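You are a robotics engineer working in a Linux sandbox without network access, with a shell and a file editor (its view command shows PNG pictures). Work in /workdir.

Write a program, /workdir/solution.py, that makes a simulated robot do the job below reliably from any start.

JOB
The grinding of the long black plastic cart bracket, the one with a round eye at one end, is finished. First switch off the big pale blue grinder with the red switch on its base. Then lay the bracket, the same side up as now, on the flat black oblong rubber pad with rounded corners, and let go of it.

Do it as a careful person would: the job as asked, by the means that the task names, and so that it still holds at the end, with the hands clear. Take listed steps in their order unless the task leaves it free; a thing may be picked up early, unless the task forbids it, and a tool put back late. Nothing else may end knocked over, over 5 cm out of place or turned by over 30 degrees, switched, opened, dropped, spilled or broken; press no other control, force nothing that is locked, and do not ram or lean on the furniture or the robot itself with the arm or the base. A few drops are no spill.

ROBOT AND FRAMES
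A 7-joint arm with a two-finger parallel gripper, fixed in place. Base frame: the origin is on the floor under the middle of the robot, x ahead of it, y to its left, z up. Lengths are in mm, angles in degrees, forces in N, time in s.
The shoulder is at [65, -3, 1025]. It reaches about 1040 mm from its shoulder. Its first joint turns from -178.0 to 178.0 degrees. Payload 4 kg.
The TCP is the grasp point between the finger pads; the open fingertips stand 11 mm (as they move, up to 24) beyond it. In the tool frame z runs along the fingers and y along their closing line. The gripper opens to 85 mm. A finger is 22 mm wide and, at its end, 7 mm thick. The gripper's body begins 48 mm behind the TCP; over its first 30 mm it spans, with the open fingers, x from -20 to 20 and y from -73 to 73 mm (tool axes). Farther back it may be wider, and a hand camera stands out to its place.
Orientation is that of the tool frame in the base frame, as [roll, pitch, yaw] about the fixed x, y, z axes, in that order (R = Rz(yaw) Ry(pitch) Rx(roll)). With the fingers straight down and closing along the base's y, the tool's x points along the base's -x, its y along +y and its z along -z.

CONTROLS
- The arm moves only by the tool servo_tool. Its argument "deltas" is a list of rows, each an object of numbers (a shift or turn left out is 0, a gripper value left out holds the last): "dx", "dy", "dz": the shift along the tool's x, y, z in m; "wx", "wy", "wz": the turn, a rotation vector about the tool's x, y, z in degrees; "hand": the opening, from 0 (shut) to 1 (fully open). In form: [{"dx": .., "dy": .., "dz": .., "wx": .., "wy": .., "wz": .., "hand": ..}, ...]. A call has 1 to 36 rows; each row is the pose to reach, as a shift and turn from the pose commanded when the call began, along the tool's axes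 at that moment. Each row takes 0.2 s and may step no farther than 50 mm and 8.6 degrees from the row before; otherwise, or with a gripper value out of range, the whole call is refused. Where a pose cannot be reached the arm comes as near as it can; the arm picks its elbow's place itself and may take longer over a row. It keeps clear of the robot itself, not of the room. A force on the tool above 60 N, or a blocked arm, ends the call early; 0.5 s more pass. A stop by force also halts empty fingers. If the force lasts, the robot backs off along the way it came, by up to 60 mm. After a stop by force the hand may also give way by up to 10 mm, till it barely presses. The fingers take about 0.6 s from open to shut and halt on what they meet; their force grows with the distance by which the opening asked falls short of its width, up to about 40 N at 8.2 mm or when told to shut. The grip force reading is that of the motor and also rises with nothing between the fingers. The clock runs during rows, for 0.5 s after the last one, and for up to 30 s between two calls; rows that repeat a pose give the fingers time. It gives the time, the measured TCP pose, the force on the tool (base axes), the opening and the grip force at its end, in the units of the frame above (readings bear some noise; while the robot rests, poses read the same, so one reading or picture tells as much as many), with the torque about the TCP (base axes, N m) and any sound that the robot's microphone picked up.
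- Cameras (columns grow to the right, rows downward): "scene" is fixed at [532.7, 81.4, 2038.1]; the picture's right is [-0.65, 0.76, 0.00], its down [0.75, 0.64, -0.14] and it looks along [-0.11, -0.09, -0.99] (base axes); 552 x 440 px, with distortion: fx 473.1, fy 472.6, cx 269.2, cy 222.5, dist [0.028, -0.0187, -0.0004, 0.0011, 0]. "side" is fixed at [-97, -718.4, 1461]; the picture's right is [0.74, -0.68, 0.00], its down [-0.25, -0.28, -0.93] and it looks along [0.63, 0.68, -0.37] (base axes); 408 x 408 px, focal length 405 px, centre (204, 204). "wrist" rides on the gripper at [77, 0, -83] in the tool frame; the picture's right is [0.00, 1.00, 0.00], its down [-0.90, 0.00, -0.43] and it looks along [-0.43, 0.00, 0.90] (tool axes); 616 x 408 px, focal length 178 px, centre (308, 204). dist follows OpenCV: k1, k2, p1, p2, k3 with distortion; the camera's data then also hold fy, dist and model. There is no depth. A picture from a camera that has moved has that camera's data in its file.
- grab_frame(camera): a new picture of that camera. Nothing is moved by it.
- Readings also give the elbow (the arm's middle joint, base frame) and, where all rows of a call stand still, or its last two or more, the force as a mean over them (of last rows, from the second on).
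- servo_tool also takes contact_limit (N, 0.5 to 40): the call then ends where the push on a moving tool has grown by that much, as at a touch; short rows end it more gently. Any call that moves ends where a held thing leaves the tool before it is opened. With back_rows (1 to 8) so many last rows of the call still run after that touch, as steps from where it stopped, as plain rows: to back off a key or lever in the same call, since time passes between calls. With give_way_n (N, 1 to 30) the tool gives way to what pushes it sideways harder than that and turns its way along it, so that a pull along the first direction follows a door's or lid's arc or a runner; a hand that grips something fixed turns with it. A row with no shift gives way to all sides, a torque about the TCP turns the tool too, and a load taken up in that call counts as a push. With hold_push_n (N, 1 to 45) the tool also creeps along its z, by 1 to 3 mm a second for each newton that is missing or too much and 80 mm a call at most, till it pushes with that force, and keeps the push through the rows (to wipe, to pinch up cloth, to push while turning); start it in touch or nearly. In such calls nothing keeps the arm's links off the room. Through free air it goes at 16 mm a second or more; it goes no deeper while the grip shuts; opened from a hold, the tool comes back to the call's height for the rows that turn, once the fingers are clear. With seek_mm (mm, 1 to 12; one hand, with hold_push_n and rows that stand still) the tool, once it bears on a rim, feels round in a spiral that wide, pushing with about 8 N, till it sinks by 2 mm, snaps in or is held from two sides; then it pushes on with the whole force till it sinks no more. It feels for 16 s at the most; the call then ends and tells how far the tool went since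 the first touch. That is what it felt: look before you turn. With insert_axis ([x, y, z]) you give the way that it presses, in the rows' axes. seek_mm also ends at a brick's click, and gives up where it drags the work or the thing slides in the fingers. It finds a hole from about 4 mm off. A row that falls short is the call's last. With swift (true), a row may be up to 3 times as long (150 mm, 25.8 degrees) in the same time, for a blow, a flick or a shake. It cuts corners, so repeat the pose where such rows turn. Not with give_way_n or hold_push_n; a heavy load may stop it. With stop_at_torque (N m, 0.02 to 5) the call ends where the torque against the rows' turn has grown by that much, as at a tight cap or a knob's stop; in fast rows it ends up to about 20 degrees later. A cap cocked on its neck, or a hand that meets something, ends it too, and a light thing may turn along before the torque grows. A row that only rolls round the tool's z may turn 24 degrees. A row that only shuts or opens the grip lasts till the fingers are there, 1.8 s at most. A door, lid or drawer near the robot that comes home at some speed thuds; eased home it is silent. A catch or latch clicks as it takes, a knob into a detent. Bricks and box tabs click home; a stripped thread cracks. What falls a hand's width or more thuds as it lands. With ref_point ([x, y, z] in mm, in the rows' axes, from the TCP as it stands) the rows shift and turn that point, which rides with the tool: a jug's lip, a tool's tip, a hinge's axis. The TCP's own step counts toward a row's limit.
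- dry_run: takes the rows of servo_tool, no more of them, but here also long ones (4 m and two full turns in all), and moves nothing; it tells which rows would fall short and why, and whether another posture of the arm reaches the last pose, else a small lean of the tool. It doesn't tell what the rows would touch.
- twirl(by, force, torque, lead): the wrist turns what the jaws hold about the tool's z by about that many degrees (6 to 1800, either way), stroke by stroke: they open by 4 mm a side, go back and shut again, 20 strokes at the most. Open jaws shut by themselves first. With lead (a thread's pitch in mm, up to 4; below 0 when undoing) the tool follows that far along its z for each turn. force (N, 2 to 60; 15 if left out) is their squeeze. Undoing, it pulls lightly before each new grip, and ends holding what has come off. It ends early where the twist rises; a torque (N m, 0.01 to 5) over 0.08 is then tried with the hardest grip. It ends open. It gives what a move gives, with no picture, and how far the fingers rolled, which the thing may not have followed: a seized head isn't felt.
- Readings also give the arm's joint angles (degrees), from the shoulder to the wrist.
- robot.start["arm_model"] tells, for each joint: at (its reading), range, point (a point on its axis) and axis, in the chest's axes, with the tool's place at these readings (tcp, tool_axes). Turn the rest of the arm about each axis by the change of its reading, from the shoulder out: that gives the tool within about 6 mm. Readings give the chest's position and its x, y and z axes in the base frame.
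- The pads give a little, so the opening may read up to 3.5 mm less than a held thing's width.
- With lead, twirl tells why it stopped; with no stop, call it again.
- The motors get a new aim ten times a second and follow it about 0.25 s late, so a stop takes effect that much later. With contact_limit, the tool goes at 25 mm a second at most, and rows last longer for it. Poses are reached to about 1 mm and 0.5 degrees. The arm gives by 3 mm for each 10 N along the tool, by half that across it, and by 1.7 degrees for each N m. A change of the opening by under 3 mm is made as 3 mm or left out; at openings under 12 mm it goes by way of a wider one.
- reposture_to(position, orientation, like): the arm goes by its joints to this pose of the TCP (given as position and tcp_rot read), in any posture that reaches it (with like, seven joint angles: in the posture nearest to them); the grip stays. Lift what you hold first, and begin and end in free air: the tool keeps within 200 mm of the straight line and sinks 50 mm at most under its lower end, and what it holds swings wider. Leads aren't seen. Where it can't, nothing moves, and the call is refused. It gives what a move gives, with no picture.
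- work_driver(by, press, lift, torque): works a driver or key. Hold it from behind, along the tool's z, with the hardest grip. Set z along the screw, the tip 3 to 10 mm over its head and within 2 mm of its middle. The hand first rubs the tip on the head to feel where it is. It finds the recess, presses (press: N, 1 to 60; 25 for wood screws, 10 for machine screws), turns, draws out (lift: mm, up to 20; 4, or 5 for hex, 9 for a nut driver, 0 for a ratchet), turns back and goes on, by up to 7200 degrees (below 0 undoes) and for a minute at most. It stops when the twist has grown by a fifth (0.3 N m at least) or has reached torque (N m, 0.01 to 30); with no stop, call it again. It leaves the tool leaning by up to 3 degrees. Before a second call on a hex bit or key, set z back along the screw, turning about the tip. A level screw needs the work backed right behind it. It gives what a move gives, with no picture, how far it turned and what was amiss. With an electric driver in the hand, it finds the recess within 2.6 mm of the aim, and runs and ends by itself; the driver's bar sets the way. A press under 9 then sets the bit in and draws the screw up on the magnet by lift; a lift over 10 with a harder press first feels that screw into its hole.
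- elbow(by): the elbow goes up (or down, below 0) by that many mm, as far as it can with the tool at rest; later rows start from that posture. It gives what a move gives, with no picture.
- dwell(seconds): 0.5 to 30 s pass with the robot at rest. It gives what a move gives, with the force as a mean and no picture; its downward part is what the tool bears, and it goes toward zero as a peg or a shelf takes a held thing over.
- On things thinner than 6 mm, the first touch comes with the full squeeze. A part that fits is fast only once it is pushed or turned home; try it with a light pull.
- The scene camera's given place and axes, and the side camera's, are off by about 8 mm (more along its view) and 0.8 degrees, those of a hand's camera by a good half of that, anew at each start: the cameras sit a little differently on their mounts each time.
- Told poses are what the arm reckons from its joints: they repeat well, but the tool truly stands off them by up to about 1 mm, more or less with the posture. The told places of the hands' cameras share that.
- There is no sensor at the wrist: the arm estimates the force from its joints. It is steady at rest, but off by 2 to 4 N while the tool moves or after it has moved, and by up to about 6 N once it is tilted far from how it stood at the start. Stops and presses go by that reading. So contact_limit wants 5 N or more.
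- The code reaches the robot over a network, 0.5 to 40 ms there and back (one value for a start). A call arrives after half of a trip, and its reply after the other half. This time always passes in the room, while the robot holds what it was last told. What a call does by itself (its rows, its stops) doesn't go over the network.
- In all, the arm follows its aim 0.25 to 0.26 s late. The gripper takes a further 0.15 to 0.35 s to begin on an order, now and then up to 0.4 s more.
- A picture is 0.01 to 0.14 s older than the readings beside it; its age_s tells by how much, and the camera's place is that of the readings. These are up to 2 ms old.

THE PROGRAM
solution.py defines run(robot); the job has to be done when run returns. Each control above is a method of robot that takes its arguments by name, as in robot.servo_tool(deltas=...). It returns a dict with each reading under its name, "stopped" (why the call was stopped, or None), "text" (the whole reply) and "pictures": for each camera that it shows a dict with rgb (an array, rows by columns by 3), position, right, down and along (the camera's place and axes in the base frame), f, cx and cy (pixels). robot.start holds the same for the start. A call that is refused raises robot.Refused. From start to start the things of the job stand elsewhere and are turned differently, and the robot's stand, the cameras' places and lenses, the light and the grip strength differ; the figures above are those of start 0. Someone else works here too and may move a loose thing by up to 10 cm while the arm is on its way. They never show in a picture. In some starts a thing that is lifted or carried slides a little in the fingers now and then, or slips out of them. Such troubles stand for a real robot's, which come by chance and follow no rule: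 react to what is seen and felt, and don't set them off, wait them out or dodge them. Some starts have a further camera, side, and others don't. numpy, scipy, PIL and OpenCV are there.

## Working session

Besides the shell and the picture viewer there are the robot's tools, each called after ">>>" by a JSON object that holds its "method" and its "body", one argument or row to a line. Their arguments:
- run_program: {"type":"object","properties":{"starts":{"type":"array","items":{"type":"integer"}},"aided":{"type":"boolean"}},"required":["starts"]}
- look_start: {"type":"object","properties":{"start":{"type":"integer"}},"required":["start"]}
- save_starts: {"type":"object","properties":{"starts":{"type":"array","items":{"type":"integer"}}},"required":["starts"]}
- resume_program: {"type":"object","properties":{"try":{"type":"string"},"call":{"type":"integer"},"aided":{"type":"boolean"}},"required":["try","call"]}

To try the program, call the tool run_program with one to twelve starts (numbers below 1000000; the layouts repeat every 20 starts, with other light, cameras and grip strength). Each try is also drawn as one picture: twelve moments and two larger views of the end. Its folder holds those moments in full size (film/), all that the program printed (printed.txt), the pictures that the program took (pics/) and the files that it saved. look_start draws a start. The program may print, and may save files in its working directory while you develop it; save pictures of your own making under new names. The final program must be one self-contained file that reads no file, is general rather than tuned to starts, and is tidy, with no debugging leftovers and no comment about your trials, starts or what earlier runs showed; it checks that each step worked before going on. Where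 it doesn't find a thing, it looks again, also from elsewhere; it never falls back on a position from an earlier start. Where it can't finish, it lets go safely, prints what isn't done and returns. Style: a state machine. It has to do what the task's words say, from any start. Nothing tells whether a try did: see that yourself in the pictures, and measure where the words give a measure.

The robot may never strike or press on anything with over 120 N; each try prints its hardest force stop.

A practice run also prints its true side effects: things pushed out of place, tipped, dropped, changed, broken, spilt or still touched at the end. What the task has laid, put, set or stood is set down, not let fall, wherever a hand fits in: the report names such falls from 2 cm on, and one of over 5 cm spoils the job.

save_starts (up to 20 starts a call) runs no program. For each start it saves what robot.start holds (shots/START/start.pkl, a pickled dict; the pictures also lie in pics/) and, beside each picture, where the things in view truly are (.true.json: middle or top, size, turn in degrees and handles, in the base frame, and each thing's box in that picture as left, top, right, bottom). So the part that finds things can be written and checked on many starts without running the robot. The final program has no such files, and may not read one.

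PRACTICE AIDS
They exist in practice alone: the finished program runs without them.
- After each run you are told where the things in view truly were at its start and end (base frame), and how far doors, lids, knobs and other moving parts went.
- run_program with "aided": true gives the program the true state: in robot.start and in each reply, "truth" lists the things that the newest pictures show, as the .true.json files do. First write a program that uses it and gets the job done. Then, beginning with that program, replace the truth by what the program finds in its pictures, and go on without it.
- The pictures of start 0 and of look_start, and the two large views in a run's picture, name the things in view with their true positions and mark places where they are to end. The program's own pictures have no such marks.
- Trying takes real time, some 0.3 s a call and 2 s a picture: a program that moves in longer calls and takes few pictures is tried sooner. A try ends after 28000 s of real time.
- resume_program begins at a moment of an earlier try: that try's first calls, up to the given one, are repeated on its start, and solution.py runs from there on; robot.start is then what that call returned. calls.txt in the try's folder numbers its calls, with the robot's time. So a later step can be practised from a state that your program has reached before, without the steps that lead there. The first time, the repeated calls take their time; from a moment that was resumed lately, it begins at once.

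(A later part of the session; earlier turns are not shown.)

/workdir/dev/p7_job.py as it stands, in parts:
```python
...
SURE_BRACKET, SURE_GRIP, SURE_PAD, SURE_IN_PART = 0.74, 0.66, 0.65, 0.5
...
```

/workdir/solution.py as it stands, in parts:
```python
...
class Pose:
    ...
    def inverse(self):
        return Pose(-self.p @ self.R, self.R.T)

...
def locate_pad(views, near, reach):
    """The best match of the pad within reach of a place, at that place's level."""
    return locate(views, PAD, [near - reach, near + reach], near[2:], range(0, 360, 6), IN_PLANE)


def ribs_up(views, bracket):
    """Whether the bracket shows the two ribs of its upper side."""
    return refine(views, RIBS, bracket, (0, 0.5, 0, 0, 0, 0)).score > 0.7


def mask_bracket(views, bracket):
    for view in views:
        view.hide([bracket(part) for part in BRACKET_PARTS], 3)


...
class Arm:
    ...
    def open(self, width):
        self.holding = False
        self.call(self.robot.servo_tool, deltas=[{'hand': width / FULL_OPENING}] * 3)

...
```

```bash
cd /workdir/dev && ls && cat build.sh && cat p7_job.py
```

```text
build.sh
cal.py
data.py
ex1.py
ex2.py
ex3.py
ex4.py
f1.py
f_inj.py
geo.py
lg.py
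lib.py
mk.py
mont.py
p1_head.py
p2_view.py
p3_switch.py
p4_outline.py
p5_more.py
p6_arm.py
p7_job.py
sm.py
st.py
t1.py
t10.py
t11.py
t12.py
t13.py
t14.py
t15.py
t16.py
t17.py
t18.py
t19.py
t2.py
t20.py
t21.py
t22.py
t3.py
t4.py
t5.py
t6.py
t7.py
t8.py
t9.py
tp.py
z_debug.py
#!/bin/bash
cd /workdir/dev
if [ "$1" = final ]; then cat p[0-9]_*.py > ../solution.py; else cat p[0-9]_*.py z_debug.py $2 > ../solution.py; fi
python3 -c "import ast;ast.parse(open('/workdir/solution.py').read())"; wc -l ../solution.py


# ---------------------------------------------------------------- room for the hand

# The grinder's frame: the origin in the middle of its switch as it stands when on, x towards its back, z up.
BENCH_LEVEL, REST_LEVEL = -52.0, 82.0
PADDLE_ON, PADDLE_OFF = np.array([-5.0, 0.0, 3.5]), np.array([-1.5, 0.0, -8.0])
PADDLE_OFF_AREA = 235.0
GRINDER_TOPS = np.concatenate([corners(range(x, 200, 12), range(y0, y1, 12), (z,)) for x, y0, y1, z in (
    (32, -270, -140, 278), (5, -245, -165, 213), (12, -165, 200, 195), (-65, -242, -167, REST_LEVEL))])

# Balls (x, y, z, radius) round the hand in the tool frame and round the bracket in its own.
HAND_BALLS = np.array([(0, -32, 8, 14), (0, 32, 8, 14), (0, -32, -18, 16), (0, 32, -18, 16), (0, -42, -55, 26),
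                       (0, 42, -55, 26), (77, -22, -90, 24), (77, 22, -90, 24), (0, 0, -105, 45), (0, 0, -160, 48),
                       (0, 0, -215, 48), (0, 0, -270, 50)], float)
BRACKET_BALLS = np.array([(x, 0, 14, 18) for x in range(-86, 60, 18)] + [(77, 0, 14, 24)], float)


def gaps(balls, pose, tops):
    """For each point, taken as the top of a post, the gap to the nearest ball."""
    away = pose(balls[:, :3])[:, None] - tops
    away[..., 2] = np.maximum(away[..., 2], 0)
    return (np.linalg.norm(away, axis=2) - balls[:, 3:]).min(0)


def crowding(bracket, seat, tops):
    """A cost that grows as the held bracket and the hand near what stands about, or the arm's reach ends."""
    tool = bracket * seat.inverse()
    gap = np.minimum(gaps(BRACKET_BALLS, bracket, tops), gaps(HAND_BALLS, tool, tops))
    return np.sum(np.clip(1 - gap / 25, 0, 1) ** 2) + 10 * max(overreach(tool), 0)


# ---------------------------------------------------------------- the job

# Attitudes of the tool in the grinder's frame.
FACING = turn('y', -38) @ DOWN
PRESSING = turn('y', -25) @ DOWN
OVERHEAD = turn('z', 90) @ turn('y', 30) @ DOWN

SWING_HEIGHT = 1250.0
GRASP_OPENING = 56.0
HOVER = Pose((0, 0, -60))
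MOST_VISITS = 6

# The least scores at which a match counts.
SURE_BRACKET, SURE_GRIP, SURE_PAD, SURE_IN_PART = 0.74, 0.66, 0.65, 0.5

# Places of the camera in the grinder's frame; a further set is tried when the one before showed nothing.
SWITCH_LOOKS = [[(-170, -30, 80), (-170, 70, 80)], [(-195, -45, 95), (-195, 45, 95)], [(-180, 0, 85), (-180, 90, 85)]]
GATE = (-75, -330, 280)
BENCH_LOOKS = [[GATE, (20, -420, 270), (-70, -500, 280), (20, -580, 260), (-45, -640, 275), (25, -705, 265)],
               [(-30, -440, 330), (70, -520, 330), (-50, -620, 320), (50, -720, 310)]]
REST_LOOKS = [[(-80, -200, 300), (-95, -130, 285)], [(-130, -230, 310), (-140, -100, 300)]]


class Job:
    """A state machine: each state is a method that does one step, checks it and returns the next state."""

    def __init__(self, robot):
        self.arm = Arm(robot)
        self.visits = Counter()
        self.switched_off = self.laid = False
        self.grinder = self.pad = self.bracket = self.place = None
        self.tops = self.at_grasp = self.first_seat = self.seat = None

    def run(self):
        state = self.find_grinder
        while state is not None:
            self.visits[state] += 1
            try:
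                if self.visits[state] > MOST_VISITS:
                    raise Trouble('too many tries')
                state = state()
            except Trouble as trouble:
                print(f'{state.__name__}: {trouble}')
                state = self.remedy(state, trouble)
        if not self.switched_off:
            print('Not done: the grinder is not switched off.')
        print('Done.' if self.laid else 'Not done: the bracket is not laid on the pad.')

    def remedy(self, state, trouble):
        """The state that follows on a trouble."""
        if state == self.give_up:
            return None
        if isinstance(trouble, Slipped):
            return self.back_off
        return self.put_aside if self.arm.holding and state != self.put_aside else self.give_up

    # ---- the switch

    def find_grinder(self):
        """Look at the bench from three stations side by side, and from further such rows till the switch shows."""
        arm = self.arm
        for y, heading in ((250, 0), (-200, -25), (420, 25), (130, 10), (-400, -50)):
            attitude = turn('z', heading) @ FACING
            stations = [camera_at(np.array([220, y + side, 1210]), attitude) for side in (-80, 0, 80)]
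            arm.servo(Pose([min(arm.tool.p[0], 300), arm.tool.p[1], SWING_HEIGHT], arm.tool.R), 40)
            arm.swing_to(Pose([300, stations[0].p[1], SWING_HEIGHT], attitude))
            paddle = big_grinder_switch([arm.look(station) for station in stations])
            if paddle is not None:
                self.grinder = Pose(paddle - PADDLE_ON, turn('z', heading))
                return self.calibrate_camera
        raise Trouble('the big grinder was not found')

    def calibrate_camera(self):
        """Measure how the wrist camera sits on its mount."""
        rolled = FACING @ turn(CAMERA_AXES[:, 2], 60)
        for eye in np.array([(-225, 0, 150), (-250, -40, 175), (-235, 40, 185)]):
            shots = [(eye, FACING), (eye + (0, 50, 0), FACING), (eye, rolled), (eye, turn('z', -35) @ FACING)]
            views = [self.arm.look(self.grinder * camera_at(*shot)) for shot in shots]
            self.arm.mount = calibrate(views)
            if self.arm.mount is not None:
                self.grinder = squared_up(self.grinder, views[0])
                return self.inspect_switch
        raise Trouble('the camera could not be calibrated')

    def inspect_switch(self):
        """Seen from the front and above, the paddle shows only its end when on, and its whole top when off."""
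        for eyes in np.array(SWITCH_LOOKS):
            things = switch_sized_things([self.arm.look(self.grinder * camera_at(eye, FACING)) for eye in eyes])
            paddles = [thing for thing in things if np.linalg.norm(thing.place - self.grinder.p) < 45]
            if len(paddles) == 1:
                self.switched_off = paddles[0].area > PADDLE_OFF_AREA
                offset = PADDLE_OFF if self.switched_off else PADDLE_ON
                self.grinder = Pose(paddles[0].place - self.grinder.R @ offset, self.grinder.R)
                return self.leave_switch if self.switched_off else self.press_switch
        raise Trouble('the switch was not found from close by')

    def press_switch(self):
        """Push the paddle down with the shut fingertips, at another spot on each new try."""
        def tip_at(*place):
            return self.grinder * Pose(place - fingertip(0) * PRESSING[:, 2], PRESSING)

        arm = self.arm
        x = (-14, -10, -17)[(self.visits[self.press_switch] - 1) % 3]
        arm.shut()
        arm.move(tip_at(-60, 0, 40))
        arm.move(tip_at(x, 0, 24), step=20)
        arm.servo(tip_at(x, 0, -9), 5, contact_limit=15)
        arm.move(tip_at(-20, 0, 25), step=20)
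        arm.move(tip_at(-60, 0, 40))
        arm.open(FULL_OPENING)
        return self.inspect_switch

    def leave_switch(self):
        """Draw back from the grinder and turn the camera down at the bench."""
        height = SWING_HEIGHT - self.grinder.p[2]
        self.arm.move(self.grinder * Pose((-200, 30, 150), FACING))
        self.arm.move(self.grinder * Pose((-240, 0, height), FACING))
        self.arm.swing_to(self.grinder * Pose((-230, -330, height), OVERHEAD))
        return self.find_pad

    # ---- finding the pad and the bracket

    def glide(self, goal, slack=30):
        """Move the empty hand above the bench, round the grinder's corner if the way leads past it."""
        gate = camera_at(np.array(GATE), OVERHEAD)
        along = self.grinder.inverse()([self.arm.tool.p, goal.p])[:, 1] - gate.p[1]
        if along.min() < -20 and along.max() > 20:
            self.arm.move(self.grinder * gate)
        self.arm.move(goal, slack=slack)

    def look_down(self, places):
        views = []
        for place in places:
            self.glide(within_reach(self.grinder * camera_at(np.array(place), OVERHEAD)))
            views.append(self.arm.look())
        return views

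    def find_pad(self):
        """Find the pad on the bench, and map what stands round it."""
        area = self.grinder(corners((-70, 350), (-850, -280), (BENCH_LEVEL + PAD_THICKNESS,)))
        for places in BENCH_LOOKS:
            views = self.look_down(places)
            if self.bracket is not None:
                mask_bracket(views, self.bracket)
            match = locate(views, PAD, area, area[:1, 2], range(0, 360, 6), LEVEL)
            if match.score > SURE_PAD:
                self.pad = match.pose
                self.tops = np.concatenate([clutter(views, self.pad), self.grinder(GRINDER_TOPS)])
                return self.find_bracket if self.bracket is None else self.grasp
        raise Trouble('the pad was not found')

    def find_bracket(self):
        """Look for the bracket on the grinder's tool rest."""
        area = self.grinder(corners((-110, 0), (-310, -100), (REST_LEVEL,)))
        for places in REST_LOOKS:
            match = locate(self.look_down(places), BRACKET, area, area[:1, 2], range(0, 360, 3), LEVEL)
            if match.score > SURE_BRACKET:
                self.bracket = match.pose
                return self.grasp
        return self.search_bench

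    def search_bench(self):
        """For a bracket that is no longer on the tool rest."""
        area = self.grinder(corners((-70, 250), (-800, -150), (BENCH_LEVEL,)))
        for places in BENCH_LOOKS:
            views = self.look_down(places)
            match = locate(views, BRACKET, area, area[0, 2] + np.array([0, 9, 18]), range(0, 360, 3), ANY_WAY)
            if match.score > SURE_BRACKET:
                if match.pose.tilt > 20 or not ribs_up(views, match.pose):
                    raise Trouble('the bracket no longer lies with the same side up')
                self.bracket = match.pose
                return self.find_pad
        raise Trouble('the bracket was not found')

    # ---- moving the bracket

    def on_rest(self):
        return self.grinder.inverse()(self.bracket.p)[2] > REST_LEVEL - 20

    def choose_grip(self):
        """The tool's pose on the bracket: across its balance point, leaning towards the eye as far as there is room."""
        grips = [Pose(PINCH, turn('y', lean) @ DOWN) for lean in (30, 15, 0)]
        if self.on_rest():
            return grips[0]
        free = [grip for grip in grips if overreach(self.bracket * grip * HOVER) < 0
                and np.sum(gaps(HAND_BALLS, self.bracket * grip, self.tops) < 0) < 4]
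        if not free:
            raise Trouble('the hand has no room where the bracket lies')
        return free[0]

    def confirm_bracket(self, view, least):
        """Whether the bracket still lies where it was found; its pose is taken anew from this closer view."""
        expected = self.bracket
        self.bracket, score = refine([view], BRACKET, expected, IN_PLANE)
        return score > least and np.linalg.norm(self.bracket.p - expected.p) < 8

    def grasp(self):
        """Take the bracket; it is looked at just before, and again between the shut fingers."""
        arm, grip = self.arm, self.choose_grip()
        arm.open(GRASP_OPENING)
        if not self.on_rest():
            self.glide(within_reach((self.bracket * grip * HOVER).shifted(90 * UP)))
        self.glide(self.bracket * grip * HOVER, slack=8)
        if not self.confirm_bracket(arm.look(), SURE_BRACKET):
            return self.back_off
        if arm.feel(self.bracket * grip, 5) and np.linalg.norm(arm.tool.p - self.bracket(PINCH)) > 5:
            return self.back_off
        arm.shut()
        self.at_grasp = arm.look()
        if not (28 < arm.opening < 42 and self.confirm_bracket(self.at_grasp, SURE_GRIP)):
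            return self.back_off
        self.first_seat = self.seat = arm.tool.inverse() * self.bracket
        self.place = self.choose_place()
        arm.holding = True
        return self.lift

    def let_go(self):
        self.arm.open(GRASP_OPENING)
        self.arm.move(within_reach(self.arm.tool * Pose((0, 0, -80))), step=20, slack=30)
        self.arm.open(FULL_OPENING)

    def lift(self):
        """Off the tool rest, the hand leans away from the wheel's guards till it is past them."""
        arm, grinder = self.arm, self.grinder
        arm.move(arm.tool.shifted(14 * UP), step=5)
        if self.on_rest():
            held = grinder.inverse() * arm.tool
            leaning = Pose(held.p + (-5, 0, 0), turn('y', -20) @ held.R)
            arm.move(grinder * leaning)
            arm.move(grinder * Pose((leaning.p[0], -375, leaning.p[2]), leaning.R), step=25)
            arm.move(grinder * Pose((0, -430, 60), held.R), step=25)
        else:
            self.carry_to(self.bracket.shifted(70 * UP))
        return self.aim

    def choose_place(self):
        """The bracket's pose on the pad that leaves most room, nearest to the pad's middle and the bench's line."""
        def candidate(yaw, x, y):
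            return Pose(self.pad.p, self.grinder.R @ turn('z', 90 + yaw)) * Pose((x - 5, y, 0))

        def cost(choice):
            yaw, x, y = choice
            return crowding(candidate(*choice), self.seat, tops) + (yaw / 25) ** 2 + (x ** 2 + y ** 2) / 8 ** 2

        tops = self.tops[np.linalg.norm((self.tops - self.pad.p)[:, :2], axis=1) < 260]
        return candidate(*min(product(range(-60, 61, 5), (-12, -6, 0, 6, 12), (-10, 0, 10)), key=cost))

    def freest_first(self, shifts):
        """Poses of the bracket at shifts from its place, with the crowded ones last."""
        return sorted((self.place * Pose(shift) for shift in shifts),
                      key=lambda pose: round(crowding(pose, self.seat, self.tops)))

    def carry_to(self, bracket):
        self.arm.move(within_reach(bracket * self.seat.inverse()), step=25)

    def look_past_bracket(self):
        """A view with the held bracket masked; it also tells how far that has slid in the fingers."""
        view = self.arm.look()
        match = seat_in_hand(self.at_grasp, self.first_seat, view)
        if match.score > SURE_IN_PART:
            self.seat = match.pose
        mask_bracket([view], view.tool * self.seat)
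        return view

    def aim(self):
        """Make sure from close by that the pad still lies where it was seen."""
        self.carry_to(self.freest_first([(30, -40, 45), (30, 40, 45)])[0])
        match = refine([self.look_past_bracket()], PAD, self.pad, IN_PLANE)
        if match.score < SURE_IN_PART or np.linalg.norm(match.pose.p - self.pad.p) > 7:
            return self.follow_pad
        return self.set_down

    def follow_pad(self):
        """Find a pad that has been moved, without putting the bracket down."""
        views = []
        for spot in self.freest_first([(60, -50, 130), (60, 50, 130), (130, 0, 130), (0, 70, 130)]):
            self.carry_to(spot)
            views.append(self.look_past_bracket())
            if len(views) % 2 == 0:
                match = locate_pad(views, self.pad.p, 130)
                if match.score > SURE_PAD:
                    self.pad = match.pose
                    self.place = self.choose_place()
                    return self.aim
        raise Trouble('the pad was not found again')

    def set_down(self):
        """Lower the bracket, levelled for any slide in the fingers, and let go only on a touch at the pad's height."""
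        arm = self.arm
        self.carry_to(self.place.shifted(20 * UP))
        self.look_past_bracket()
        goal = self.place * self.seat.inverse()
        arm.move(goal.shifted(10 * UP), step=5)
        if not arm.feel(goal.shifted(-20 * UP), 2) or abs(arm.tool.p[2] - goal.p[2]) > PAD_THICKNESS / 2:
            self.carry_to(self.place.shifted(45 * UP))
            return self.follow_pad
        self.bracket = arm.tool * self.seat
        self.let_go()
        return self.check_result

    def check_result(self):
        """See that the bracket lies flat and face up on the pad."""
        x, y, _ = self.grinder.inverse()(self.bracket.p)
        views = self.look_down([(x + 10, y + 50, 220), (x - 60, y + 40, 230)])
        bracket = locate(views, BRACKET, [self.bracket.p - 30, self.bracket.p + 30], self.pad.p[2:],
                         self.bracket.yaw + np.arange(-15, 16, 3), PITCHED)
        mask_bracket(views, bracket.pose)
        pad = locate_pad(views, self.pad.p, 30)
        off = pad.pose.inverse()(bracket.pose.p)
        self.laid = (bracket.score > SURE_BRACKET and pad.score > SURE_IN_PART and np.hypot(*off[:2]) < 28
                     and abs(off[2]) < 6 and bracket.pose.tilt < 6)
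        return None if self.laid else self.find_bracket

    # ---- after a trouble

    def back_off(self):
        """After a missed or lost grip, clear the hand and look for the bracket anew."""
        self.let_go()
        return self.find_bracket

    def put_aside(self):
        """Set the held bracket down where it was taken or where it was to go, whichever is nearer."""
        arm = self.arm
        spot = min((pose * self.seat.inverse() for pose in (self.bracket, self.place)),
                   key=lambda pose: np.linalg.norm(pose.p - arm.tool.p))
        arm.move(spot.shifted(14 * UP), step=20, slack=30)
        if not arm.feel(spot.shifted(-(PAD_THICKNESS + 20) * UP), 2):
            raise Trouble('nothing bears the bracket, so it stays in the hand')
        self.let_go()
        return self.find_bracket if self.visits[self.put_aside] < 3 else None

    def give_up(self):
        """Draw the empty hand back from whatever it is near."""
        if not self.arm.holding:
            self.arm.servo(within_reach(self.arm.tool * HOVER), 20)
        return None


def run(robot):
    Job(robot).run()
```

```bash
cd /workdir/dev && cat p1_head.py p2_view.py p3_switch.py
```

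```text
"""Switch the big bench grinder off, then lay the cart bracket on the rubber pad.

The job is a state machine (class Job). When all goes well it runs through these states:
    find_grinder, calibrate_camera, inspect_switch, press_switch, inspect_switch, leave_switch,
    find_pad, find_bracket, grasp, lift, aim, set_down, check_result.
A failed check leads to search_bench, follow_pad, back_off, put_aside or give_up.

All measuring is done with the wrist camera, whose mount is first calibrated from a few views.
Lengths are in mm, angles in degrees, forces in N, places in the base frame unless said otherwise.
"""
from collections import Counter, namedtuple
from copy import copy
from itertools import combinations, product

import cv2
import numpy as np
from scipy.optimize import minimize
from scipy.spatial import KDTree
from scipy.spatial.transform import Rotation

UP = np.array([0.0, 0.0, 1.0])

# The hand, in the tool frame.
FULL_OPENING = 85.0
CAMERA_PLACE = np.array([77.0, 0.0, -84.0])
CAMERA_AXES = np.array([[0.0, -0.9027, -0.4303], [1.0, 0.0, 0.0], [0.0, -0.4303, 0.9027]])


# ---------------------------------------------------------------- geometry

def turn(axis, degrees):
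    """Rotation matrix about 'x', 'y', 'z' or a unit vector."""
    axis = np.eye(3)['xyz'.index(axis)] if isinstance(axis, str) else axis
    return Rotation.from_rotvec(np.asarray(axis) * degrees, degrees=True).as_matrix()


def wrap(degrees):
    return (degrees + 180.0) % 360.0 - 180.0


class Pose:
    """A frame: its origin p and the matrix R of its axes."""

    def __init__(self, p, R=np.eye(3)):
        self.p, self.R = np.array(p, float), R

    def __call__(self, points):
        return self.p + np.asarray(points, float) @ self.R.T

    def __mul__(self, other):
        return Pose(self(other.p), self.R @ other.R)

    def inverse(self):
        return Pose(-self.p @ self.R, self.R.T)

    def shifted(self, by):
        return Pose(self.p + by, self.R)

    @property
    def yaw(self):
        return np.degrees(np.arctan2(self.R[1, 0], self.R[0, 0]))

    @property
    def tilt(self):
        return np.degrees(np.arccos(np.clip(self.R[2, 2], -1, 1)))


def corners(xs, ys, zs):
    return np.array(list(product(xs, ys, zs)), float)


def fingertip(opening):
    """How far the fingertips stand beyond the TCP; they advance as their links swing shut."""
    return np.sqrt(57.2 ** 2 - (opening / 2 - 4.9) ** 2) - 32.1


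def hand_parts(opening):
    """Convex parts of the gripper, as corner points in the tool frame."""
    tip, gap = fingertip(opening), opening / 2
    parts = [corners((-39, 39), (-34, 34), (-80, -68)), corners((-31, 31), (-22, 22), (-60,))]
    for side in (-1, 1):
        links = [(gap, tip - 36), (gap + 16, tip - 34), (gap + 33, tip - 48), (71, -80), (8, -80)]
        parts.append(corners((-12, 12), (side * gap, side * (gap + 9)), (tip - 38, tip)))
        parts.append(np.array([(x, side * y, z) for x in (-19, 19) for y, z in links]))
    return parts


# ---------------------------------------------------------------- pictures

class View:
    """A wrist picture with its camera's pose and a mask of what the hand doesn't hide."""

    def __init__(self, picture, tool, opening, mount=None):
        self.rgb, self.tool = picture['rgb'], tool
        light = np.sqrt(self.rgb.astype(np.float32) / 255)
        self.gray = light.mean(2)
        self.tinted = self.gray + 1.5 * blur(light[..., 2] - light[..., 0], 0.8)
        self.size = self.gray.shape[::-1]
        f = picture['f']
        self.K = np.array([[f, 0, picture['cx'] - 0.5], [0, f, picture['cy'] - 0.5], [0, 0, 1]])
        axes = Rotation.from_matrix(np.column_stack([picture[k] for k in ('right', 'down', 'along')])).as_matrix()
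        self.told = Pose(tool.p + axes @ CAMERA_AXES.T @ CAMERA_PLACE, axes)
        self.remount(np.zeros(6) if mount is None else mount)
        self.free = np.zeros(self.gray.shape, np.uint8)
        self.free[2:-2, 2:-2] = 1
        self.hide([tool(part) for part in hand_parts(opening)], 16 if mount is None else 3)

    def remount(self, mount):
        """Correct the told camera pose by a shift and a rotation vector along its own axes."""
        self.camera = self.told * Pose(mount[:3], Rotation.from_rotvec(mount[3:], degrees=True).as_matrix())

    def hide(self, parts, margin):
        for part in parts:
            hull = cv2.convexHull(np.round(np.clip(self.project(part), -1e4, 1e4)).astype(np.int32))
            cv2.fillConvexPoly(self.free, hull, 0)
            cv2.polylines(self.free, [hull], True, 0, 2 * margin)

    def project(self, points):
        seen = (np.asarray(points, float) - self.camera.p) @ self.camera.R @ self.K.T
        return seen[..., :2] / np.maximum(seen[..., 2:], 1e-2)

    def ray(self, pixels):
        pixels = np.asarray(pixels, float)
        way = np.concatenate([pixels, np.ones_like(pixels[..., :1])], -1) @ np.linalg.inv(self.K).T @ self.camera.R.T
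        return way / np.linalg.norm(way, axis=-1, keepdims=True)

    def pixel_area(self, place):
        """The area that one pixel covers at a place, across the line of sight."""
        seen = self.camera.inverse()(place)
        return seen[2] ** 3 / np.linalg.norm(seen) / self.K[0, 0] ** 2

    def from_above(self, image, grid, z):
        """An image of this view as it falls on the grid at height z, and where that is valid."""
        axes = np.column_stack([(grid.step, 0, 0), (0, grid.step, 0), np.append(grid.origin, z) - self.camera.p])
        warp = self.K @ self.camera.R.T @ axes
        u, v = np.meshgrid(np.arange(grid.size[0]), np.arange(grid.size[1]))
        ahead = warp[2, 0] * u + warp[2, 1] * v + warp[2, 2] > 1
        free = cv2.warpPerspective(self.free, warp, grid.size, flags=cv2.WARP_INVERSE_MAP)
        flat = cv2.warpPerspective(image, warp, grid.size, flags=cv2.INTER_LINEAR | cv2.WARP_INVERSE_MAP)
        return flat, cv2.erode(free * ahead, np.ones((3, 3))).astype(np.float32)


class Grid:
    """A level raster over the box round some points."""

    def __init__(self, points, margin, step=2.0):
        points = np.atleast_2d(points)[:, :2]
        self.origin, self.step = points.min(0) - margin, step
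        self.size = tuple(int(n) for n in (np.ptp(points, axis=0) + 2 * margin) / step + 1)

    def place(self, column, row):
        return self.origin + self.step * np.stack([column, row], -1)

    def towards(self, point, factor):
        """The same cells, scaled about a point."""
        other = copy(self)
        other.origin, other.step = point[:2] + factor * (self.origin - point[:2]), factor * self.step
        return other


def blur(image, sigma):
    return cv2.GaussianBlur(image, (0, 0), sigma)


def texture(gray, fine, coarse):
    """The detail between two scales, evened out in contrast."""
    detail = blur(gray, fine) - blur(gray, coarse)
    return detail / np.sqrt(blur(detail ** 2, coarse) + 4e-4)


def triangulate(views, pixels):
    """The point nearest to the pixels' rays, and its largest miss in pixels."""
    across = [np.eye(3) - np.outer(way, way) for way in (v.ray(q) for v, q in zip(views, pixels))]
    point = np.linalg.lstsq(sum(across), sum(a @ v.camera.p for a, v in zip(across, views)), rcond=None)[0]
    return point, max(np.linalg.norm(v.project(point) - q) for v, q in zip(views, pixels))


# ---------------------------------------------------------------- the camera's mount

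def follow(first, other, pixels):
    """Track pixels into another view, after undoing the camera's turn between the two."""
    warp = other.K @ other.camera.R.T @ first.camera.R @ np.linalg.inv(first.K)
    turned = cv2.warpPerspective(other.gray, warp, first.size, flags=cv2.INTER_CUBIC | cv2.WARP_INVERSE_MAP,
                                 borderMode=cv2.BORDER_REPLICATE)
    free = cv2.erode(cv2.warpPerspective(other.free, warp, first.size, flags=cv2.WARP_INVERSE_MAP), np.ones((13, 13)))
    a, b = (np.clip(128 + 50 * texture(gray, 0.8, 6), 0, 255).astype(np.uint8) for gray in (first.gray, turned))
    options = dict(winSize=(13, 13), maxLevel=3, criteria=(3, 40, 0.005))
    there, found, _ = cv2.calcOpticalFlowPyrLK(a, b, pixels, None, **options)
    back, returned, _ = cv2.calcOpticalFlowPyrLK(b, a, there, None, **options)
    u, v = np.clip(np.round(there), 0, np.array(first.size) - 1).astype(int).T
    good = (found[:, 0] & returned[:, 0] & free[v, u] > 0) & (np.linalg.norm(back - pixels, axis=1) < 0.4)
    return cv2.perspectiveTransform(there[None], warp)[0], good


def calibrate(views):
    """Bundle adjustment of the mount from views shifted and turned from the first; None if it stays unsure."""
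    first, others = views[0], views[1:]
    pixels = cv2.goodFeaturesToTrack(blur(first.gray, 1), 500, 0.004, 6, blockSize=7,
                                     mask=cv2.erode(first.free, np.ones((11, 11))))
    if pixels is None:
        return None
    seen, good = map(np.array, zip(*(follow(first, view, pixels[:, 0]) for view in others)))
    shifted = np.array([np.linalg.norm(view.told.p - first.told.p) > 20 for view in others])
    kept = good[shifted].any(0) & (good.sum(0) > 1)
    if kept.sum() < 30:
        return None
    pixels, seen, good = pixels[kept, 0], seen[:, kept], good[:, kept]

    def misses(mount, nearness):
        for view in views:
            view.remount(mount)
        points = first.camera.p + first.ray(pixels) * 1000 / nearness[:, None]
        return np.array([view.project(points) for view in others]) - seen

    mount, nearness, prior = np.zeros(6), np.full(len(pixels), 2.0), np.array([8, 8, 8, 1, 1, 1.0]) ** -2
    for step in range(40):
        miss, spread, depths_only = misses(mount, nearness), max(0.3, 3 * 0.8 ** step), step < 3
        weight = good * (shifted[:, None] if depths_only else 1 / (spread ** 2 + (miss ** 2).sum(2)))
        by_depth = (misses(mount, nearness + 1e-3) - miss) / 1e-3
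        by_mount = np.stack([(misses(mount + d, nearness) - miss) / 1e-3 for d in np.eye(6) * 1e-3], -1)
        own = np.einsum('vp,vpk,vpk->p', weight, by_depth, by_depth) + 1e-3
        mixed = np.einsum('vp,vpk,vpki->pi', weight, by_depth, by_mount)
        pull = np.einsum('vp,vpk,vpk->p', weight, by_depth, miss)
        normal = (np.einsum('vp,vpki,vpkj->ij', weight, by_mount, by_mount) + np.diag(prior)
                  - mixed.T @ (mixed / own[:, None]))
        slope = np.einsum('vp,vpki,vpk->i', weight, by_mount, miss) + prior * mount - mixed.T @ (pull / own)
        change = np.zeros(6) if depths_only else -np.linalg.solve(normal, slope)
        mount, nearness = mount + change, np.clip(nearness - (pull + mixed @ change) / own, 0.05, 15)
    miss = np.linalg.norm(misses(mount, nearness), axis=2)
    sure = np.median(miss[good]) < 0.8 and np.sqrt(np.diag(np.linalg.inv(normal)))[:3].max() < 1.0
    return mount if sure and np.abs(mount[:3]).max() < 25 else None


# ---------------------------------------------------------------- the grinder and its switch

Spot = namedtuple('Spot', 'middle area')
RedThing = namedtuple('RedThing', 'place area')


def red_spots(view):
    """Red patches of a view; each is trimmed of the glow round it and filled where glare whitens it."""
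    rgb = blur(view.rgb.astype(np.float32), 0.7)
    means = rgb[view.free > 0].mean(0)
    rgb *= means.mean() / means
    excess = rgb[..., 0] - rgb[..., 1:].max(2)
    red = (excess > np.minimum(0.25 * (rgb[..., 0] + 25), 35)) & (rgb[..., 1] < 0.3 * rgb[..., 0] + rgb[..., 2])
    count, labels, stats, _ = cv2.connectedComponentsWithStats(
        cv2.morphologyEx(red * view.free, cv2.MORPH_CLOSE, np.ones((3, 3))))
    spots = []
    for label in range(1, count):
        if stats[label, cv2.CC_STAT_AREA] >= 8:
            v, u = np.nonzero(labels == label)
            core = excess[v, u] > 0.55 * np.percentile(excess[v, u], 95)
            filled = cv2.fillConvexPoly(np.zeros_like(view.free), cv2.convexHull(np.column_stack([u, v])[core]), 1)
            pixels = cv2.findNonZero(filled)[:, 0]
            spots.append(Spot(pixels.mean(0), len(pixels)))
    return spots


def switch_sized_things(views):
    """Small red patches that two of the views show, with their places and their areas across the line of sight."""
    things = []
    for (first, firsts), (second, seconds) in combinations([(view, red_spots(view)) for view in views], 2):
        for a, b in product(firsts, seconds):
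            place, miss = triangulate((first, second), (a.middle, b.middle))
            areas = a.area * first.pixel_area(place), b.area * second.pixel_area(place)
            if miss < 2.5 and min(areas) > 0.45 * max(areas) and 70 < np.mean(areas) < 500:
                things.append(RedThing(place, np.mean(areas)))
    return things


def pale_blue_share(view, place):
    """The share of pale blue paint round a place."""
    across = view.camera.R[:, :2] @ np.mgrid[-75:76:5, -75:76:5].reshape(2, -1)
    u, v = np.clip(np.round(view.project(place + across.T)), 0, np.array(view.size) - 1).astype(int).T
    scene = view.rgb[view.free > 0].astype(float)
    paint = view.rgb[v, u][view.free[v, u] > 0] / scene.mean(0)
    return np.sum((paint.mean(1) > 1.3) & (paint[:, 2] > 1.02 * paint[:, 0])) / max(len(paint), 300)


def big_grinder_switch(views):
    """The place of a small red thing on a pale blue base, under the motor's big red warning label; or None."""
    def has_label(view, label):
        way = view.ray(view.project(label))
        return any(spot.area * view.pixel_area(label) > 1000 and np.linalg.norm(view.ray(spot.middle) - way) < 0.16
                   for spot in red_spots(view))

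    def blueness(place):
        return np.mean([pale_blue_share(view, place) for view in views])

    places = [thing.place for thing in switch_sized_things(views)
              if blueness(thing.place) > 0.25 and any(has_label(view, thing.place + (15, 0, 105)) for view in views)]
    return min(places, key=lambda place: sum(np.linalg.norm(place - other) for other in places), default=None)


def squared_up(grinder, view):
    """The grinder's frame, turned onto the nearest level edges round it: those of its foot and of the bench."""
    flat, valid = view.from_above(view.gray, Grid(grinder.p, 200), grinder.p[2])
    slope = slopes(blur(flat, 1)) @ (1, 1j)
    weight = np.minimum(np.abs(slope), 0.03) ** 2 * cv2.erode(valid, np.ones((7, 7)))
    bins = np.round(np.angle(slope, deg=True) - grinder.yaw + 45).astype(int) % 90
    votes = np.bincount(bins.ravel(), weight.ravel(), 90)
    return grinder * Pose(np.zeros(3), turn('z', np.argmax(np.convolve(votes, (1, 2, 1), 'same')) - 45))
```

```bash
cd /workdir/dev && cat p4_outline.py p5_more.py
```

```text
# ---------------------------------------------------------------- finding things by their outlines

Outline = namedtuple('Outline', 'points normals signed')
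Match = namedtuple('Match', 'pose score')

# The first steps of a fit along and about a thing's axes; 0 holds that one fast.
IN_PLANE, LEVEL = (2, 2, 0, 0, 0, 1.5), (2, 2, 2.5, 0, 0, 1.5)
PITCHED, ANY_WAY = (2, 2, 3, 0, 2, 1.5), (2, 2, 3, 2, 3, 1.5)


def line(start, end, z):
    """Edge samples as rows of point and normal; the normal is to the right of the way."""
    way = np.subtract(end, start)
    count = int(np.linalg.norm(way) / 5) + 1
    normal = np.array([way[1], -way[0]]) / np.linalg.norm(way)
    return [(*(start + way * (i + 0.5) / count), z, *normal, 0) for i in range(count)]


def arc(middle, radius, start, end, z):
    """Edge samples of an arc, with the normals outward."""
    count = int(np.radians(end - start) * radius / 5) + 1
    angles = np.radians(start + (end - start) * (np.arange(count) + 0.5) / count)
    normals = np.column_stack([np.cos(angles), np.sin(angles)])
    return [(*(middle + radius * normal), z, *normal, 0) for normal in normals]


def outline(edges, signed):
    """Edge samples joined into a shape; a signed one is brighter inside than outside."""
    rows = np.concatenate(edges)
    return Outline(rows[:, :3], rows[:, 3:], signed)


# The bracket's frame: the origin in the middle of its underside, x towards the eye, z up.
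BRACKET = outline([line((-101, 14), (-101, -14), 28), line((-101, -14), (55, -18), 28), line((55, 18), (-101, 14), 28),
                   arc((77, 0), 24, 0, 360, 38), arc((77, 0), 8, 0, 360, 38)], signed=False)
PINCH = np.array([24.0, 0.0, 31.0])
RIBS = outline([line((-20, y), (50, y), 32) for y in (-12.5, -9.5, 9.5, 12.5)], signed=False)
BRACKET_PARTS = [corners((-101, 55), (-18, 18), (0, 33)), corners((53, 101), (-24, 24), (0, 38))]

# The pad's frame: the origin in the middle of its top, which looks lighter and bluer than its rim.
PAD_THICKNESS = 16.0
PAD = outline([line((39, -22), (39, 19), 0), arc((4, 19), 35, 0, 90, 0), line((4, 54), (-25, 54), 0),
               arc((-25, 40), 14, 90, 180, 0), line((-39, 40), (-39, -38), 0), arc((-23, -38), 16, 180, 270, 0),
               line((-23, -54), (7, -54), 0), arc((7, -22), 32, 270, 360, 0)], signed=True)


def slopes(image):
    return np.dstack([cv2.Scharr(image, cv2.CV_32F, 1, 0), cv2.Scharr(image, cv2.CV_32F, 0, 1)]) / 32


def edge_score(slope, normal, signed):
    """Up to 1 where the brightness changes clearly and along the normal alone."""
    across = slope[..., 0] * normal[..., 0] + slope[..., 1] * normal[..., 1]
    along = slope[..., 0] * normal[..., 1] - slope[..., 1] * normal[..., 0]
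    return across * (-np.abs(across) if signed else across) / (across ** 2 + 3 * along ** 2 + 0.005 ** 2)


def sweep(views, shape, area, z, yaws, count=4):
    """The best few level poses of an outline at height z over the box round area, found on a raster."""
    grid = Grid(area, np.linalg.norm(shape.points[:, :2], axis=1).max() + 6)
    border = int((np.min(area, axis=0)[0] - grid.origin[0]) / grid.step)
    ways = np.float32([turn('z', 15 * i)[:2, 0] for i in range(24)])
    fields = {}
    for level in set(shape.points[:, 2]):
        total, seen = 0, 0
        for view in views:
            flat, valid = view.from_above(view.tinted, grid, z + level)
            slope = slopes(blur(flat, 0.7))
            total, seen = total + np.array([edge_score(slope, way, shape.signed) * valid for way in ways]), seen + valid
        fields[level] = total / np.maximum(seen, 1), np.minimum(seen, 1)
    columns, rows = np.array(grid.size) - 2 * border
    best, best_yaw = np.full((rows, columns), -1.0), np.zeros((rows, columns))
    for yaw in yaws:
        points, normals = shape.points @ turn('z', yaw).T, shape.normals @ turn('z', yaw).T
        bins = np.round(np.degrees(np.arctan2(normals[:, 1], normals[:, 0])) / 15).astype(int)
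        total, seen = np.zeros((2, rows, columns), np.float32)
        cells = border + np.round(points[:, :2] / grid.step).astype(int)
        for (u, v), level, way in zip(cells, shape.points[:, 2], bins):
            total += fields[level][0][way, v:v + rows, u:u + columns]
            seen += fields[level][1][v:v + rows, u:u + columns]
        score = total / np.maximum(seen, 0.7 * len(points))
        best_yaw[score > best] = yaw
        best = np.maximum(best, score)
    v, u = np.nonzero(best == cv2.dilate(best, np.ones((9, 9))))
    return [Pose([*grid.place(u[i] + border, v[i] + border), z], turn('z', best_yaw[v[i], u[i]]))
            for i in np.argsort(-best[v, u])[:count]]


def refine(views, shape, pose, steps):
    """Fit an outline in the pictures, beginning at a pose."""
    steps = np.array(steps, float)

    def moved(change):
        full = np.zeros(6)
        full[steps > 0] = change * steps[steps > 0]
        return pose * Pose(full[:3], Rotation.from_rotvec(full[3:], degrees=True).as_matrix())

    def score(change, fields):
        there = moved(change)
        points, tangents = there(shape.points), np.cross(UP, shape.normals) @ there.R.T
        total, seen = 0.0, 0.0
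        for view, field in zip(views, fields):
            pixels = view.project(points)
            way = view.project(points + tangents) - pixels
            normal = way[:, ::-1] * (-1, 1) / (np.linalg.norm(way, axis=1, keepdims=True) + 1e-9)
            sample = cv2.remap(field, pixels[None].astype(np.float32), None, cv2.INTER_LINEAR)[0]
            total += edge_score(sample, normal, shape.signed) @ sample[:, 2]
            seen += sample[:, 2].sum()
        return total / max(seen, 0.5 * len(points) * len(views))

    change = np.zeros(np.count_nonzero(steps))
    for sigma, size in ((1.5, 1.0), (0.7, 0.4)):
        fields = [np.dstack([slopes(blur(view.tinted, sigma)), view.free]).astype(np.float32) for view in views]
        simplex = change + size * np.vstack([np.zeros(len(change)), np.eye(len(change))])
        fit = minimize(lambda c: -score(c, fields), change, method='Nelder-Mead',
                       options=dict(initial_simplex=simplex, xatol=0.05, fatol=1e-3, maxfev=150))
        change = fit.x
    return Match(moved(change), -fit.fun)


def locate(views, shape, area, levels, yaws, steps):
    """The best match of a level outline with its origin over the box round area, at one of the levels."""
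    guesses = [guess for z in levels for guess in sweep(views, shape, area, z, yaws)]
    return max((refine(views, shape, guess, steps) for guess in guesses), key=lambda match: match.score)


def locate_pad(views, near, reach):
    """The best match of the pad within reach of a place, at that place's level."""
    return locate(views, PAD, [near - reach, near + reach], near[2:], range(0, 360, 6), IN_PLANE)


def ribs_up(views, bracket):
    """Whether the bracket shows the two ribs of its upper side."""
    return refine(views, RIBS, bracket, (0, 0.5, 0, 0, 0, 0)).score > 0.7


def mask_bracket(views, bracket):
    for view in views:
        view.hide([bracket(part) for part in BRACKET_PARTS], 3)


# ---------------------------------------------------------------- the bracket in the hand

def seat_in_hand(at_grasp, seat, view):
    """The held bracket's pose in the tool frame, from how its marks have moved since the picture at the grasp."""
    face = corners(np.arange(-101, 60, 0.75), np.arange(-12, 12.1, 1.5), (28,))

    def marks(shot, detail, pose):
        pixels = shot.project((shot.tool * pose)(face)).astype(np.float32)
        values = cv2.remap(detail, pixels[None], None, cv2.INTER_LINEAR)[0]
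        return (values - values.mean()) / (values.std() + 1e-6)

    def slid(change):
        x, y, z, pitch, yaw = change
        return seat * Pose(PINCH + (x, y, z), turn('y', pitch) @ turn('z', yaw)) * Pose(-PINCH)

    guesses = np.array(list(product(range(-16, 17, 8), (0,), (-10, 0), range(-24, 25, 8), (0,))), float)
    first_steps = np.vstack([np.zeros(5), np.diag([1, 0.5, 1, 1, 0.3])])
    for sigma in (3, 1):
        before, now = (texture(shot.gray, sigma, 4 * sigma) for shot in (at_grasp, view))
        known = marks(at_grasp, before, seat)

        def mismatch(change):
            return -np.mean(known * marks(view, now, slid(change)))

        fits = [minimize(mismatch, guess, method='Nelder-Mead',
                         options=dict(initial_simplex=guess + sigma * first_steps, xatol=0.1, fatol=1e-3))
                for guess in sorted(guesses, key=mismatch)[:3]]
        guesses = [fit.x for fit in fits]
    best = min(fits, key=lambda fit: fit.fun)
    return Match(slid(best.x), -best.fun)


# ---------------------------------------------------------------- what stands on the bench

def edge_points(main, others, area, bench):
    """Places of the details that one view shows, by sweeping a level plane through the other views."""
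    def mean(image):
        return cv2.blur(image, (5, 5))

    def patches(view, grid, z):
        flat, valid = view.from_above(blur(view.gray, 0.7), grid, z)
        return flat, valid, np.sqrt(np.maximum(mean(flat * flat) - mean(flat) ** 2, 0))

    grid, levels, eye = Grid(area, 0, 2.5), bench + np.arange(-24.0, 200.0, 4.0), main.camera.p
    flat, valid, spread = patches(main, grid, bench)
    scores = []
    for z in levels:
        total, count = 0, 0
        for view in others:
            other, seen, other_spread = patches(view, grid.towards(eye, (eye[2] - z) / (eye[2] - bench)), z)
            total = total + seen * (mean(flat * other) - mean(flat) * mean(other)) / (spread * other_spread + 2e-5)
            count = count + seen
        scores.append(total / np.maximum(count, 2))
    scores = np.array(scores)
    best, score = scores.argmax(0), scores.max(0)
    rival = np.where(np.abs(np.arange(len(levels))[:, None, None] - best) > 3, scores, -1).max(0)
    v, u = np.nonzero((score > 0.75) & (score > rival + 0.1) & (spread > 0.012) & (valid > 0))
    foot = np.column_stack([grid.place(u, v), np.full(len(u), bench)])
    return foot + (eye - foot) * ((levels[best[v, u]] - bench) / (eye[2] - bench))[:, None]


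def clutter(views, pad):
    """Points of things round the pad that stand higher than it, as far as three views agree on them."""
    def neighbours(main):
        return sorted(views, key=lambda view: np.linalg.norm(view.camera.p - main.camera.p))[1:4]

    def near(cloud, points, radius):
        return KDTree(cloud).query_ball_point(points, radius, return_length=True)

    area, bench = [pad.p - 300, pad.p + 300], pad.p[2] - PAD_THICKNESS
    clouds = [edge_points(main, neighbours(main), area, bench) for main in views]
    points = np.concatenate(clouds)
    points = points[(points[:, 2] > pad.p[2] + 6) & (np.abs(pad.inverse()(points)[:, :2]) > (46, 62)).any(1)]
    points = points[sum(near(cloud, points, 6) >= 3 for cloud in clouds) >= 3]
    points = np.unique(np.round(points / 4), axis=0) * 4
    return points[near(points, points, 20) >= 12]
```

```bash
cd /workdir/dev && cat p6_arm.py; cat z_debug.py
```

```text
# ---------------------------------------------------------------- moving

SHOULDER = np.array([60.0, 0.0, 1025.0])
WRIST = np.array([0.0, 0.0, -309.5])
WRIST_REACH = 724.0
DOWN = np.diag([-1.0, 1.0, -1.0])


class Trouble(Exception):
    """A step didn't go as planned."""


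class Slipped(Trouble):
    """The bracket has left the fingers."""


def camera_at(place, R):
    """The tool's pose that puts the camera at a place."""
    return Pose(place - R @ CAMERA_PLACE, R)


def overreach(tool):
    return np.linalg.norm(tool(WRIST) - SHOULDER) - WRIST_REACH


def within_reach(tool):
    """The pose, drawn in along -x as far as the arm's length asks."""
    while overreach(tool) > 0 and tool(WRIST)[0] > 200:
        tool = tool.shifted((-5, 0, 0))
    return tool


class Arm:
    """The robot's controls in terms of poses; every move checks that it arrived and that nothing was lost."""

    def __init__(self, robot):
        self.robot, self.reading, self.mount, self.holding = robot, robot.start, None, False

    @property
    def tool(self):
        attitude = Rotation.from_euler('xyz', self.reading['tcp_rot'], degrees=True)
        return Pose(self.reading['position'], attitude.as_matrix())

    @property
    def opening(self):
        return self.reading['gripper_width']

    def call(self, control, **arguments):
        try:
            self.reading = control(**arguments)
        except self.robot.Refused as refusal:
            raise Trouble(f'a move was refused ({refusal})') from refusal
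        if self.holding and self.opening < 20:
            self.holding = False
            raise Slipped('the bracket slipped out of the fingers')

    def servo(self, goal, step, **options):
        """Go straight towards a pose, by rows of about step mm."""
        way = self.tool.inverse() * goal
        spin = Rotation.from_matrix(way.R).as_rotvec(degrees=True)
        count = min(int(max(np.linalg.norm(way.p) / step, np.linalg.norm(spin) / 7.5)) + 1, 36)
        rows = np.outer(np.arange(1, count + 1) / count, np.append(way.p / 1000, spin))
        self.call(self.robot.servo_tool, **options,
                  deltas=[dict(zip(('dx', 'dy', 'dz', 'wx', 'wy', 'wz'), row)) for row in rows.tolist()])

    def move(self, goal, step=40, slack=8):
        """Go to a pose, which may be missed by slack mm and half as many degrees."""
        self.servo(goal, step)
        left = self.tool.inverse() * goal
        miss = max(np.linalg.norm(left.p), 2 * np.degrees(Rotation.from_matrix(left.R).magnitude()))
        if self.reading['stopped'] or miss > slack:
            raise Trouble(f"a move ended short ({self.reading['stopped'] or 'out of reach'})")

    def feel(self, goal, step):
        """Creep towards a pose; True if it is stopped twice at one place, which noise in the force doesn't do."""
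        stop = np.inf
        while True:
            self.servo(goal, step, contact_limit=8)
            if not self.reading['stopped']:
                return False
            left = np.linalg.norm(goal.p - self.tool.p)
            if left > stop - 2:
                return True
            stop = left

    def swing_to(self, goal):
        """Go by the joints, through free air, into an upright posture with the last joint off its stops."""
        bearing = np.degrees(np.arctan2(*goal(WRIST)[1::-1]))
        roll = wrap(180 - bearing + np.degrees(np.arctan2(-goal.R[0, 1], goal.R[1, 1])))
        self.call(self.robot.reposture_to, position=goal.p.tolist(), like=[bearing, 10, 0, 70, 0, 80, roll],
                  orientation=Rotation.from_matrix(goal.R).as_euler('xyz', degrees=True).tolist())
        self.move(goal)

    def open(self, width):
        self.holding = False
        self.call(self.robot.servo_tool, deltas=[{'hand': width / FULL_OPENING}] * 3)

    def shut(self):
        self.open(0.0)

    def look(self, tool=None):
        if tool is not None:
            self.move(tool, slack=30)
        return View(self.robot.grab_frame(camera='wrist')['pictures']['wrist'], self.tool, self.opening, self.mount)


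# ================= DEV ONLY
import pickle as _pk, time as _tm
def _note(*x): open('log.txt','a').write('# '+' '.join(map(str,x))+'\n')
def _f(p): return '%s yaw %.1f tilt %.1f'%(np.round(p.p,1).tolist(),p.yaw,p.tilt)
_call=Arm.call
def _c(self,control,**k):
    try: _call(self,control,**k)
    finally:
        l=self.reading
        open('log.txt','a').write(' '.join(str(l.get(k)) for k in ['t','position','tcp_rot','wrist_force','moment','gripper_width','grip_force','joint angles','stopped'])+str([x for x in l['text'].split('\n') if x.split(':')[0] not in ('t','position','tcp_rot','wrist_force','moment','gripper_width','grip_force','joint angles','elbow','chest position','chest axes') and not x.startswith('joints allow')])+'\n')
Arm.call=_c
_n=[0]
def _look(self,tool=None):
    if tool is not None: self.move(tool,slack=30)
    r=self.robot.grab_frame(camera='wrist'); pic=r['pictures']['wrist']
    _pk.dump(dict(pic=pic,p=self.tool.p,R=self.tool.R,truth=r.get('truth'),w=self.opening,m=self.mount),open('v%02d.pkl'%_n[0],'wb'))
    _note('view',_n[0],[(t['name'][:8],t['centre'],t.get('yaw'),t.get('tilt')) for t in r.get('truth') or [] if t['name'] in ('cracked cart bracket','rubber pad')]); _n[0]+=1
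    return View(pic,self.tool,self.opening,self.mount)
Arm.look=_look
def _wrapf(name,show):
    f=globals()[name]
    def g(*a,**k):
        _depth[0]+=1
        try: r=f(*a,**k)
        finally: _depth[0]-=1
        if not _depth[0]: _note(name,show(r,a))
        return r
    globals()[name]=g
_depth=[0]
_wrapf('locate',lambda r,a:('pad ' if a[1] is PAD else 'bracket ')+'%.2f %s'%(r.score,_f(r.pose)))
_wrapf('refine',lambda r,a:('pad ' if a[1] is PAD else 'bracket ' if a[1] is BRACKET else 'other ')+'%.2f %s'%(r.score,_f(r.pose)))
_wrapf('seat_in_hand',lambda r,a:'%.2f %s'%(r.score,_f(Pose(-PINCH)*a[1].inverse()*r.pose*Pose(PINCH))))
_wrapf('calibrate',lambda r,a:None if r is None else r.round(2).tolist())
_wrapf('big_grinder_switch',lambda r,a:None if r is None else r.round(1).tolist())
_wrapf('switch_sized_things',lambda r,a:[(t.place.round(1).tolist(),round(t.area)) for t in r if 70<t.area<500][:3])
def _wraps(name):
    f=getattr(Job,name)
    def g(self,*a):
        _note('STATE',name); r=f(self,*a)
        if name=='inspect_switch': _note('grinder',_f(self.grinder))
        if name=='aim' or (name=='grasp' and self.place): _note('place',_f(self.place),'crowd %.1f'%crowding(self.place,self.seat,self.tops))
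        if name=='find_pad' and self.tops is not None: np.save('tops.npy',self.tops)
        return r
    g.__name__=name; setattr(Job,name,g)
for _s in ['find_grinder','calibrate_camera','inspect_switch','press_switch','leave_switch','find_pad','find_bracket','search_bench','grasp','back_off','lift','aim','follow_pad','set_down','put_aside','check_result','give_up']:
    if hasattr(Job,_s): _wraps(_s)
```

```bash
cd /workdir/dev && python3 - <<'E'
s=open('p7_job.py').read()
old="""        mask_bracket(views, bracket.pose)
        pad = locate_pad(views, self.pad.p, 30)
        off = pad.pose.inverse()(bracket.pose.p)
        self.laid = (bracket.score > SURE_BRACKET and pad.score > SURE_IN_PART and np.hypot(*off[:2]) < 28
                     and abs(off[2]) < 6 and bracket.pose.tilt < 6)
"""
new="""        face_up = bracket.score > SURE_BRACKET and bracket.pose.tilt < 6 and ribs_up(views, bracket.pose)
        mask_bracket(views, bracket.pose)
        pad = locate_pad(views, self.pad.p, 30)
        off = pad.pose.inverse()(bracket.pose.p)
        self.laid = face_up and pad.score > SURE_IN_PART and np.hypot(*off[:2]) < 28 and abs(off[2]) < 8
"""
assert old in s
open('p7_job.py','w').write(s.replace(old,new))
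E
./build.sh final; awk 'length>120' ../solution.py; grep -n -i -E "debug|trial|start [0-9]|truth|open\(|pickle|DEV" ../solution.py; python3 -m pyflakes ../solution.py 2>&1 | head; md5sum ../solution.py
```

```text
1000 ../solution.py
618:    def open(self, width):
623:        self.open(0.0)
770:        arm.open(FULL_OPENING)
860:        arm.open(GRASP_OPENING)
878:        self.arm.open(GRASP_OPENING)
880:        self.arm.open(FULL_OPENING)
python3.13: No module named pyflakes
5f779ad894af09d9c781e5bdbc179330  ../solution.py
```

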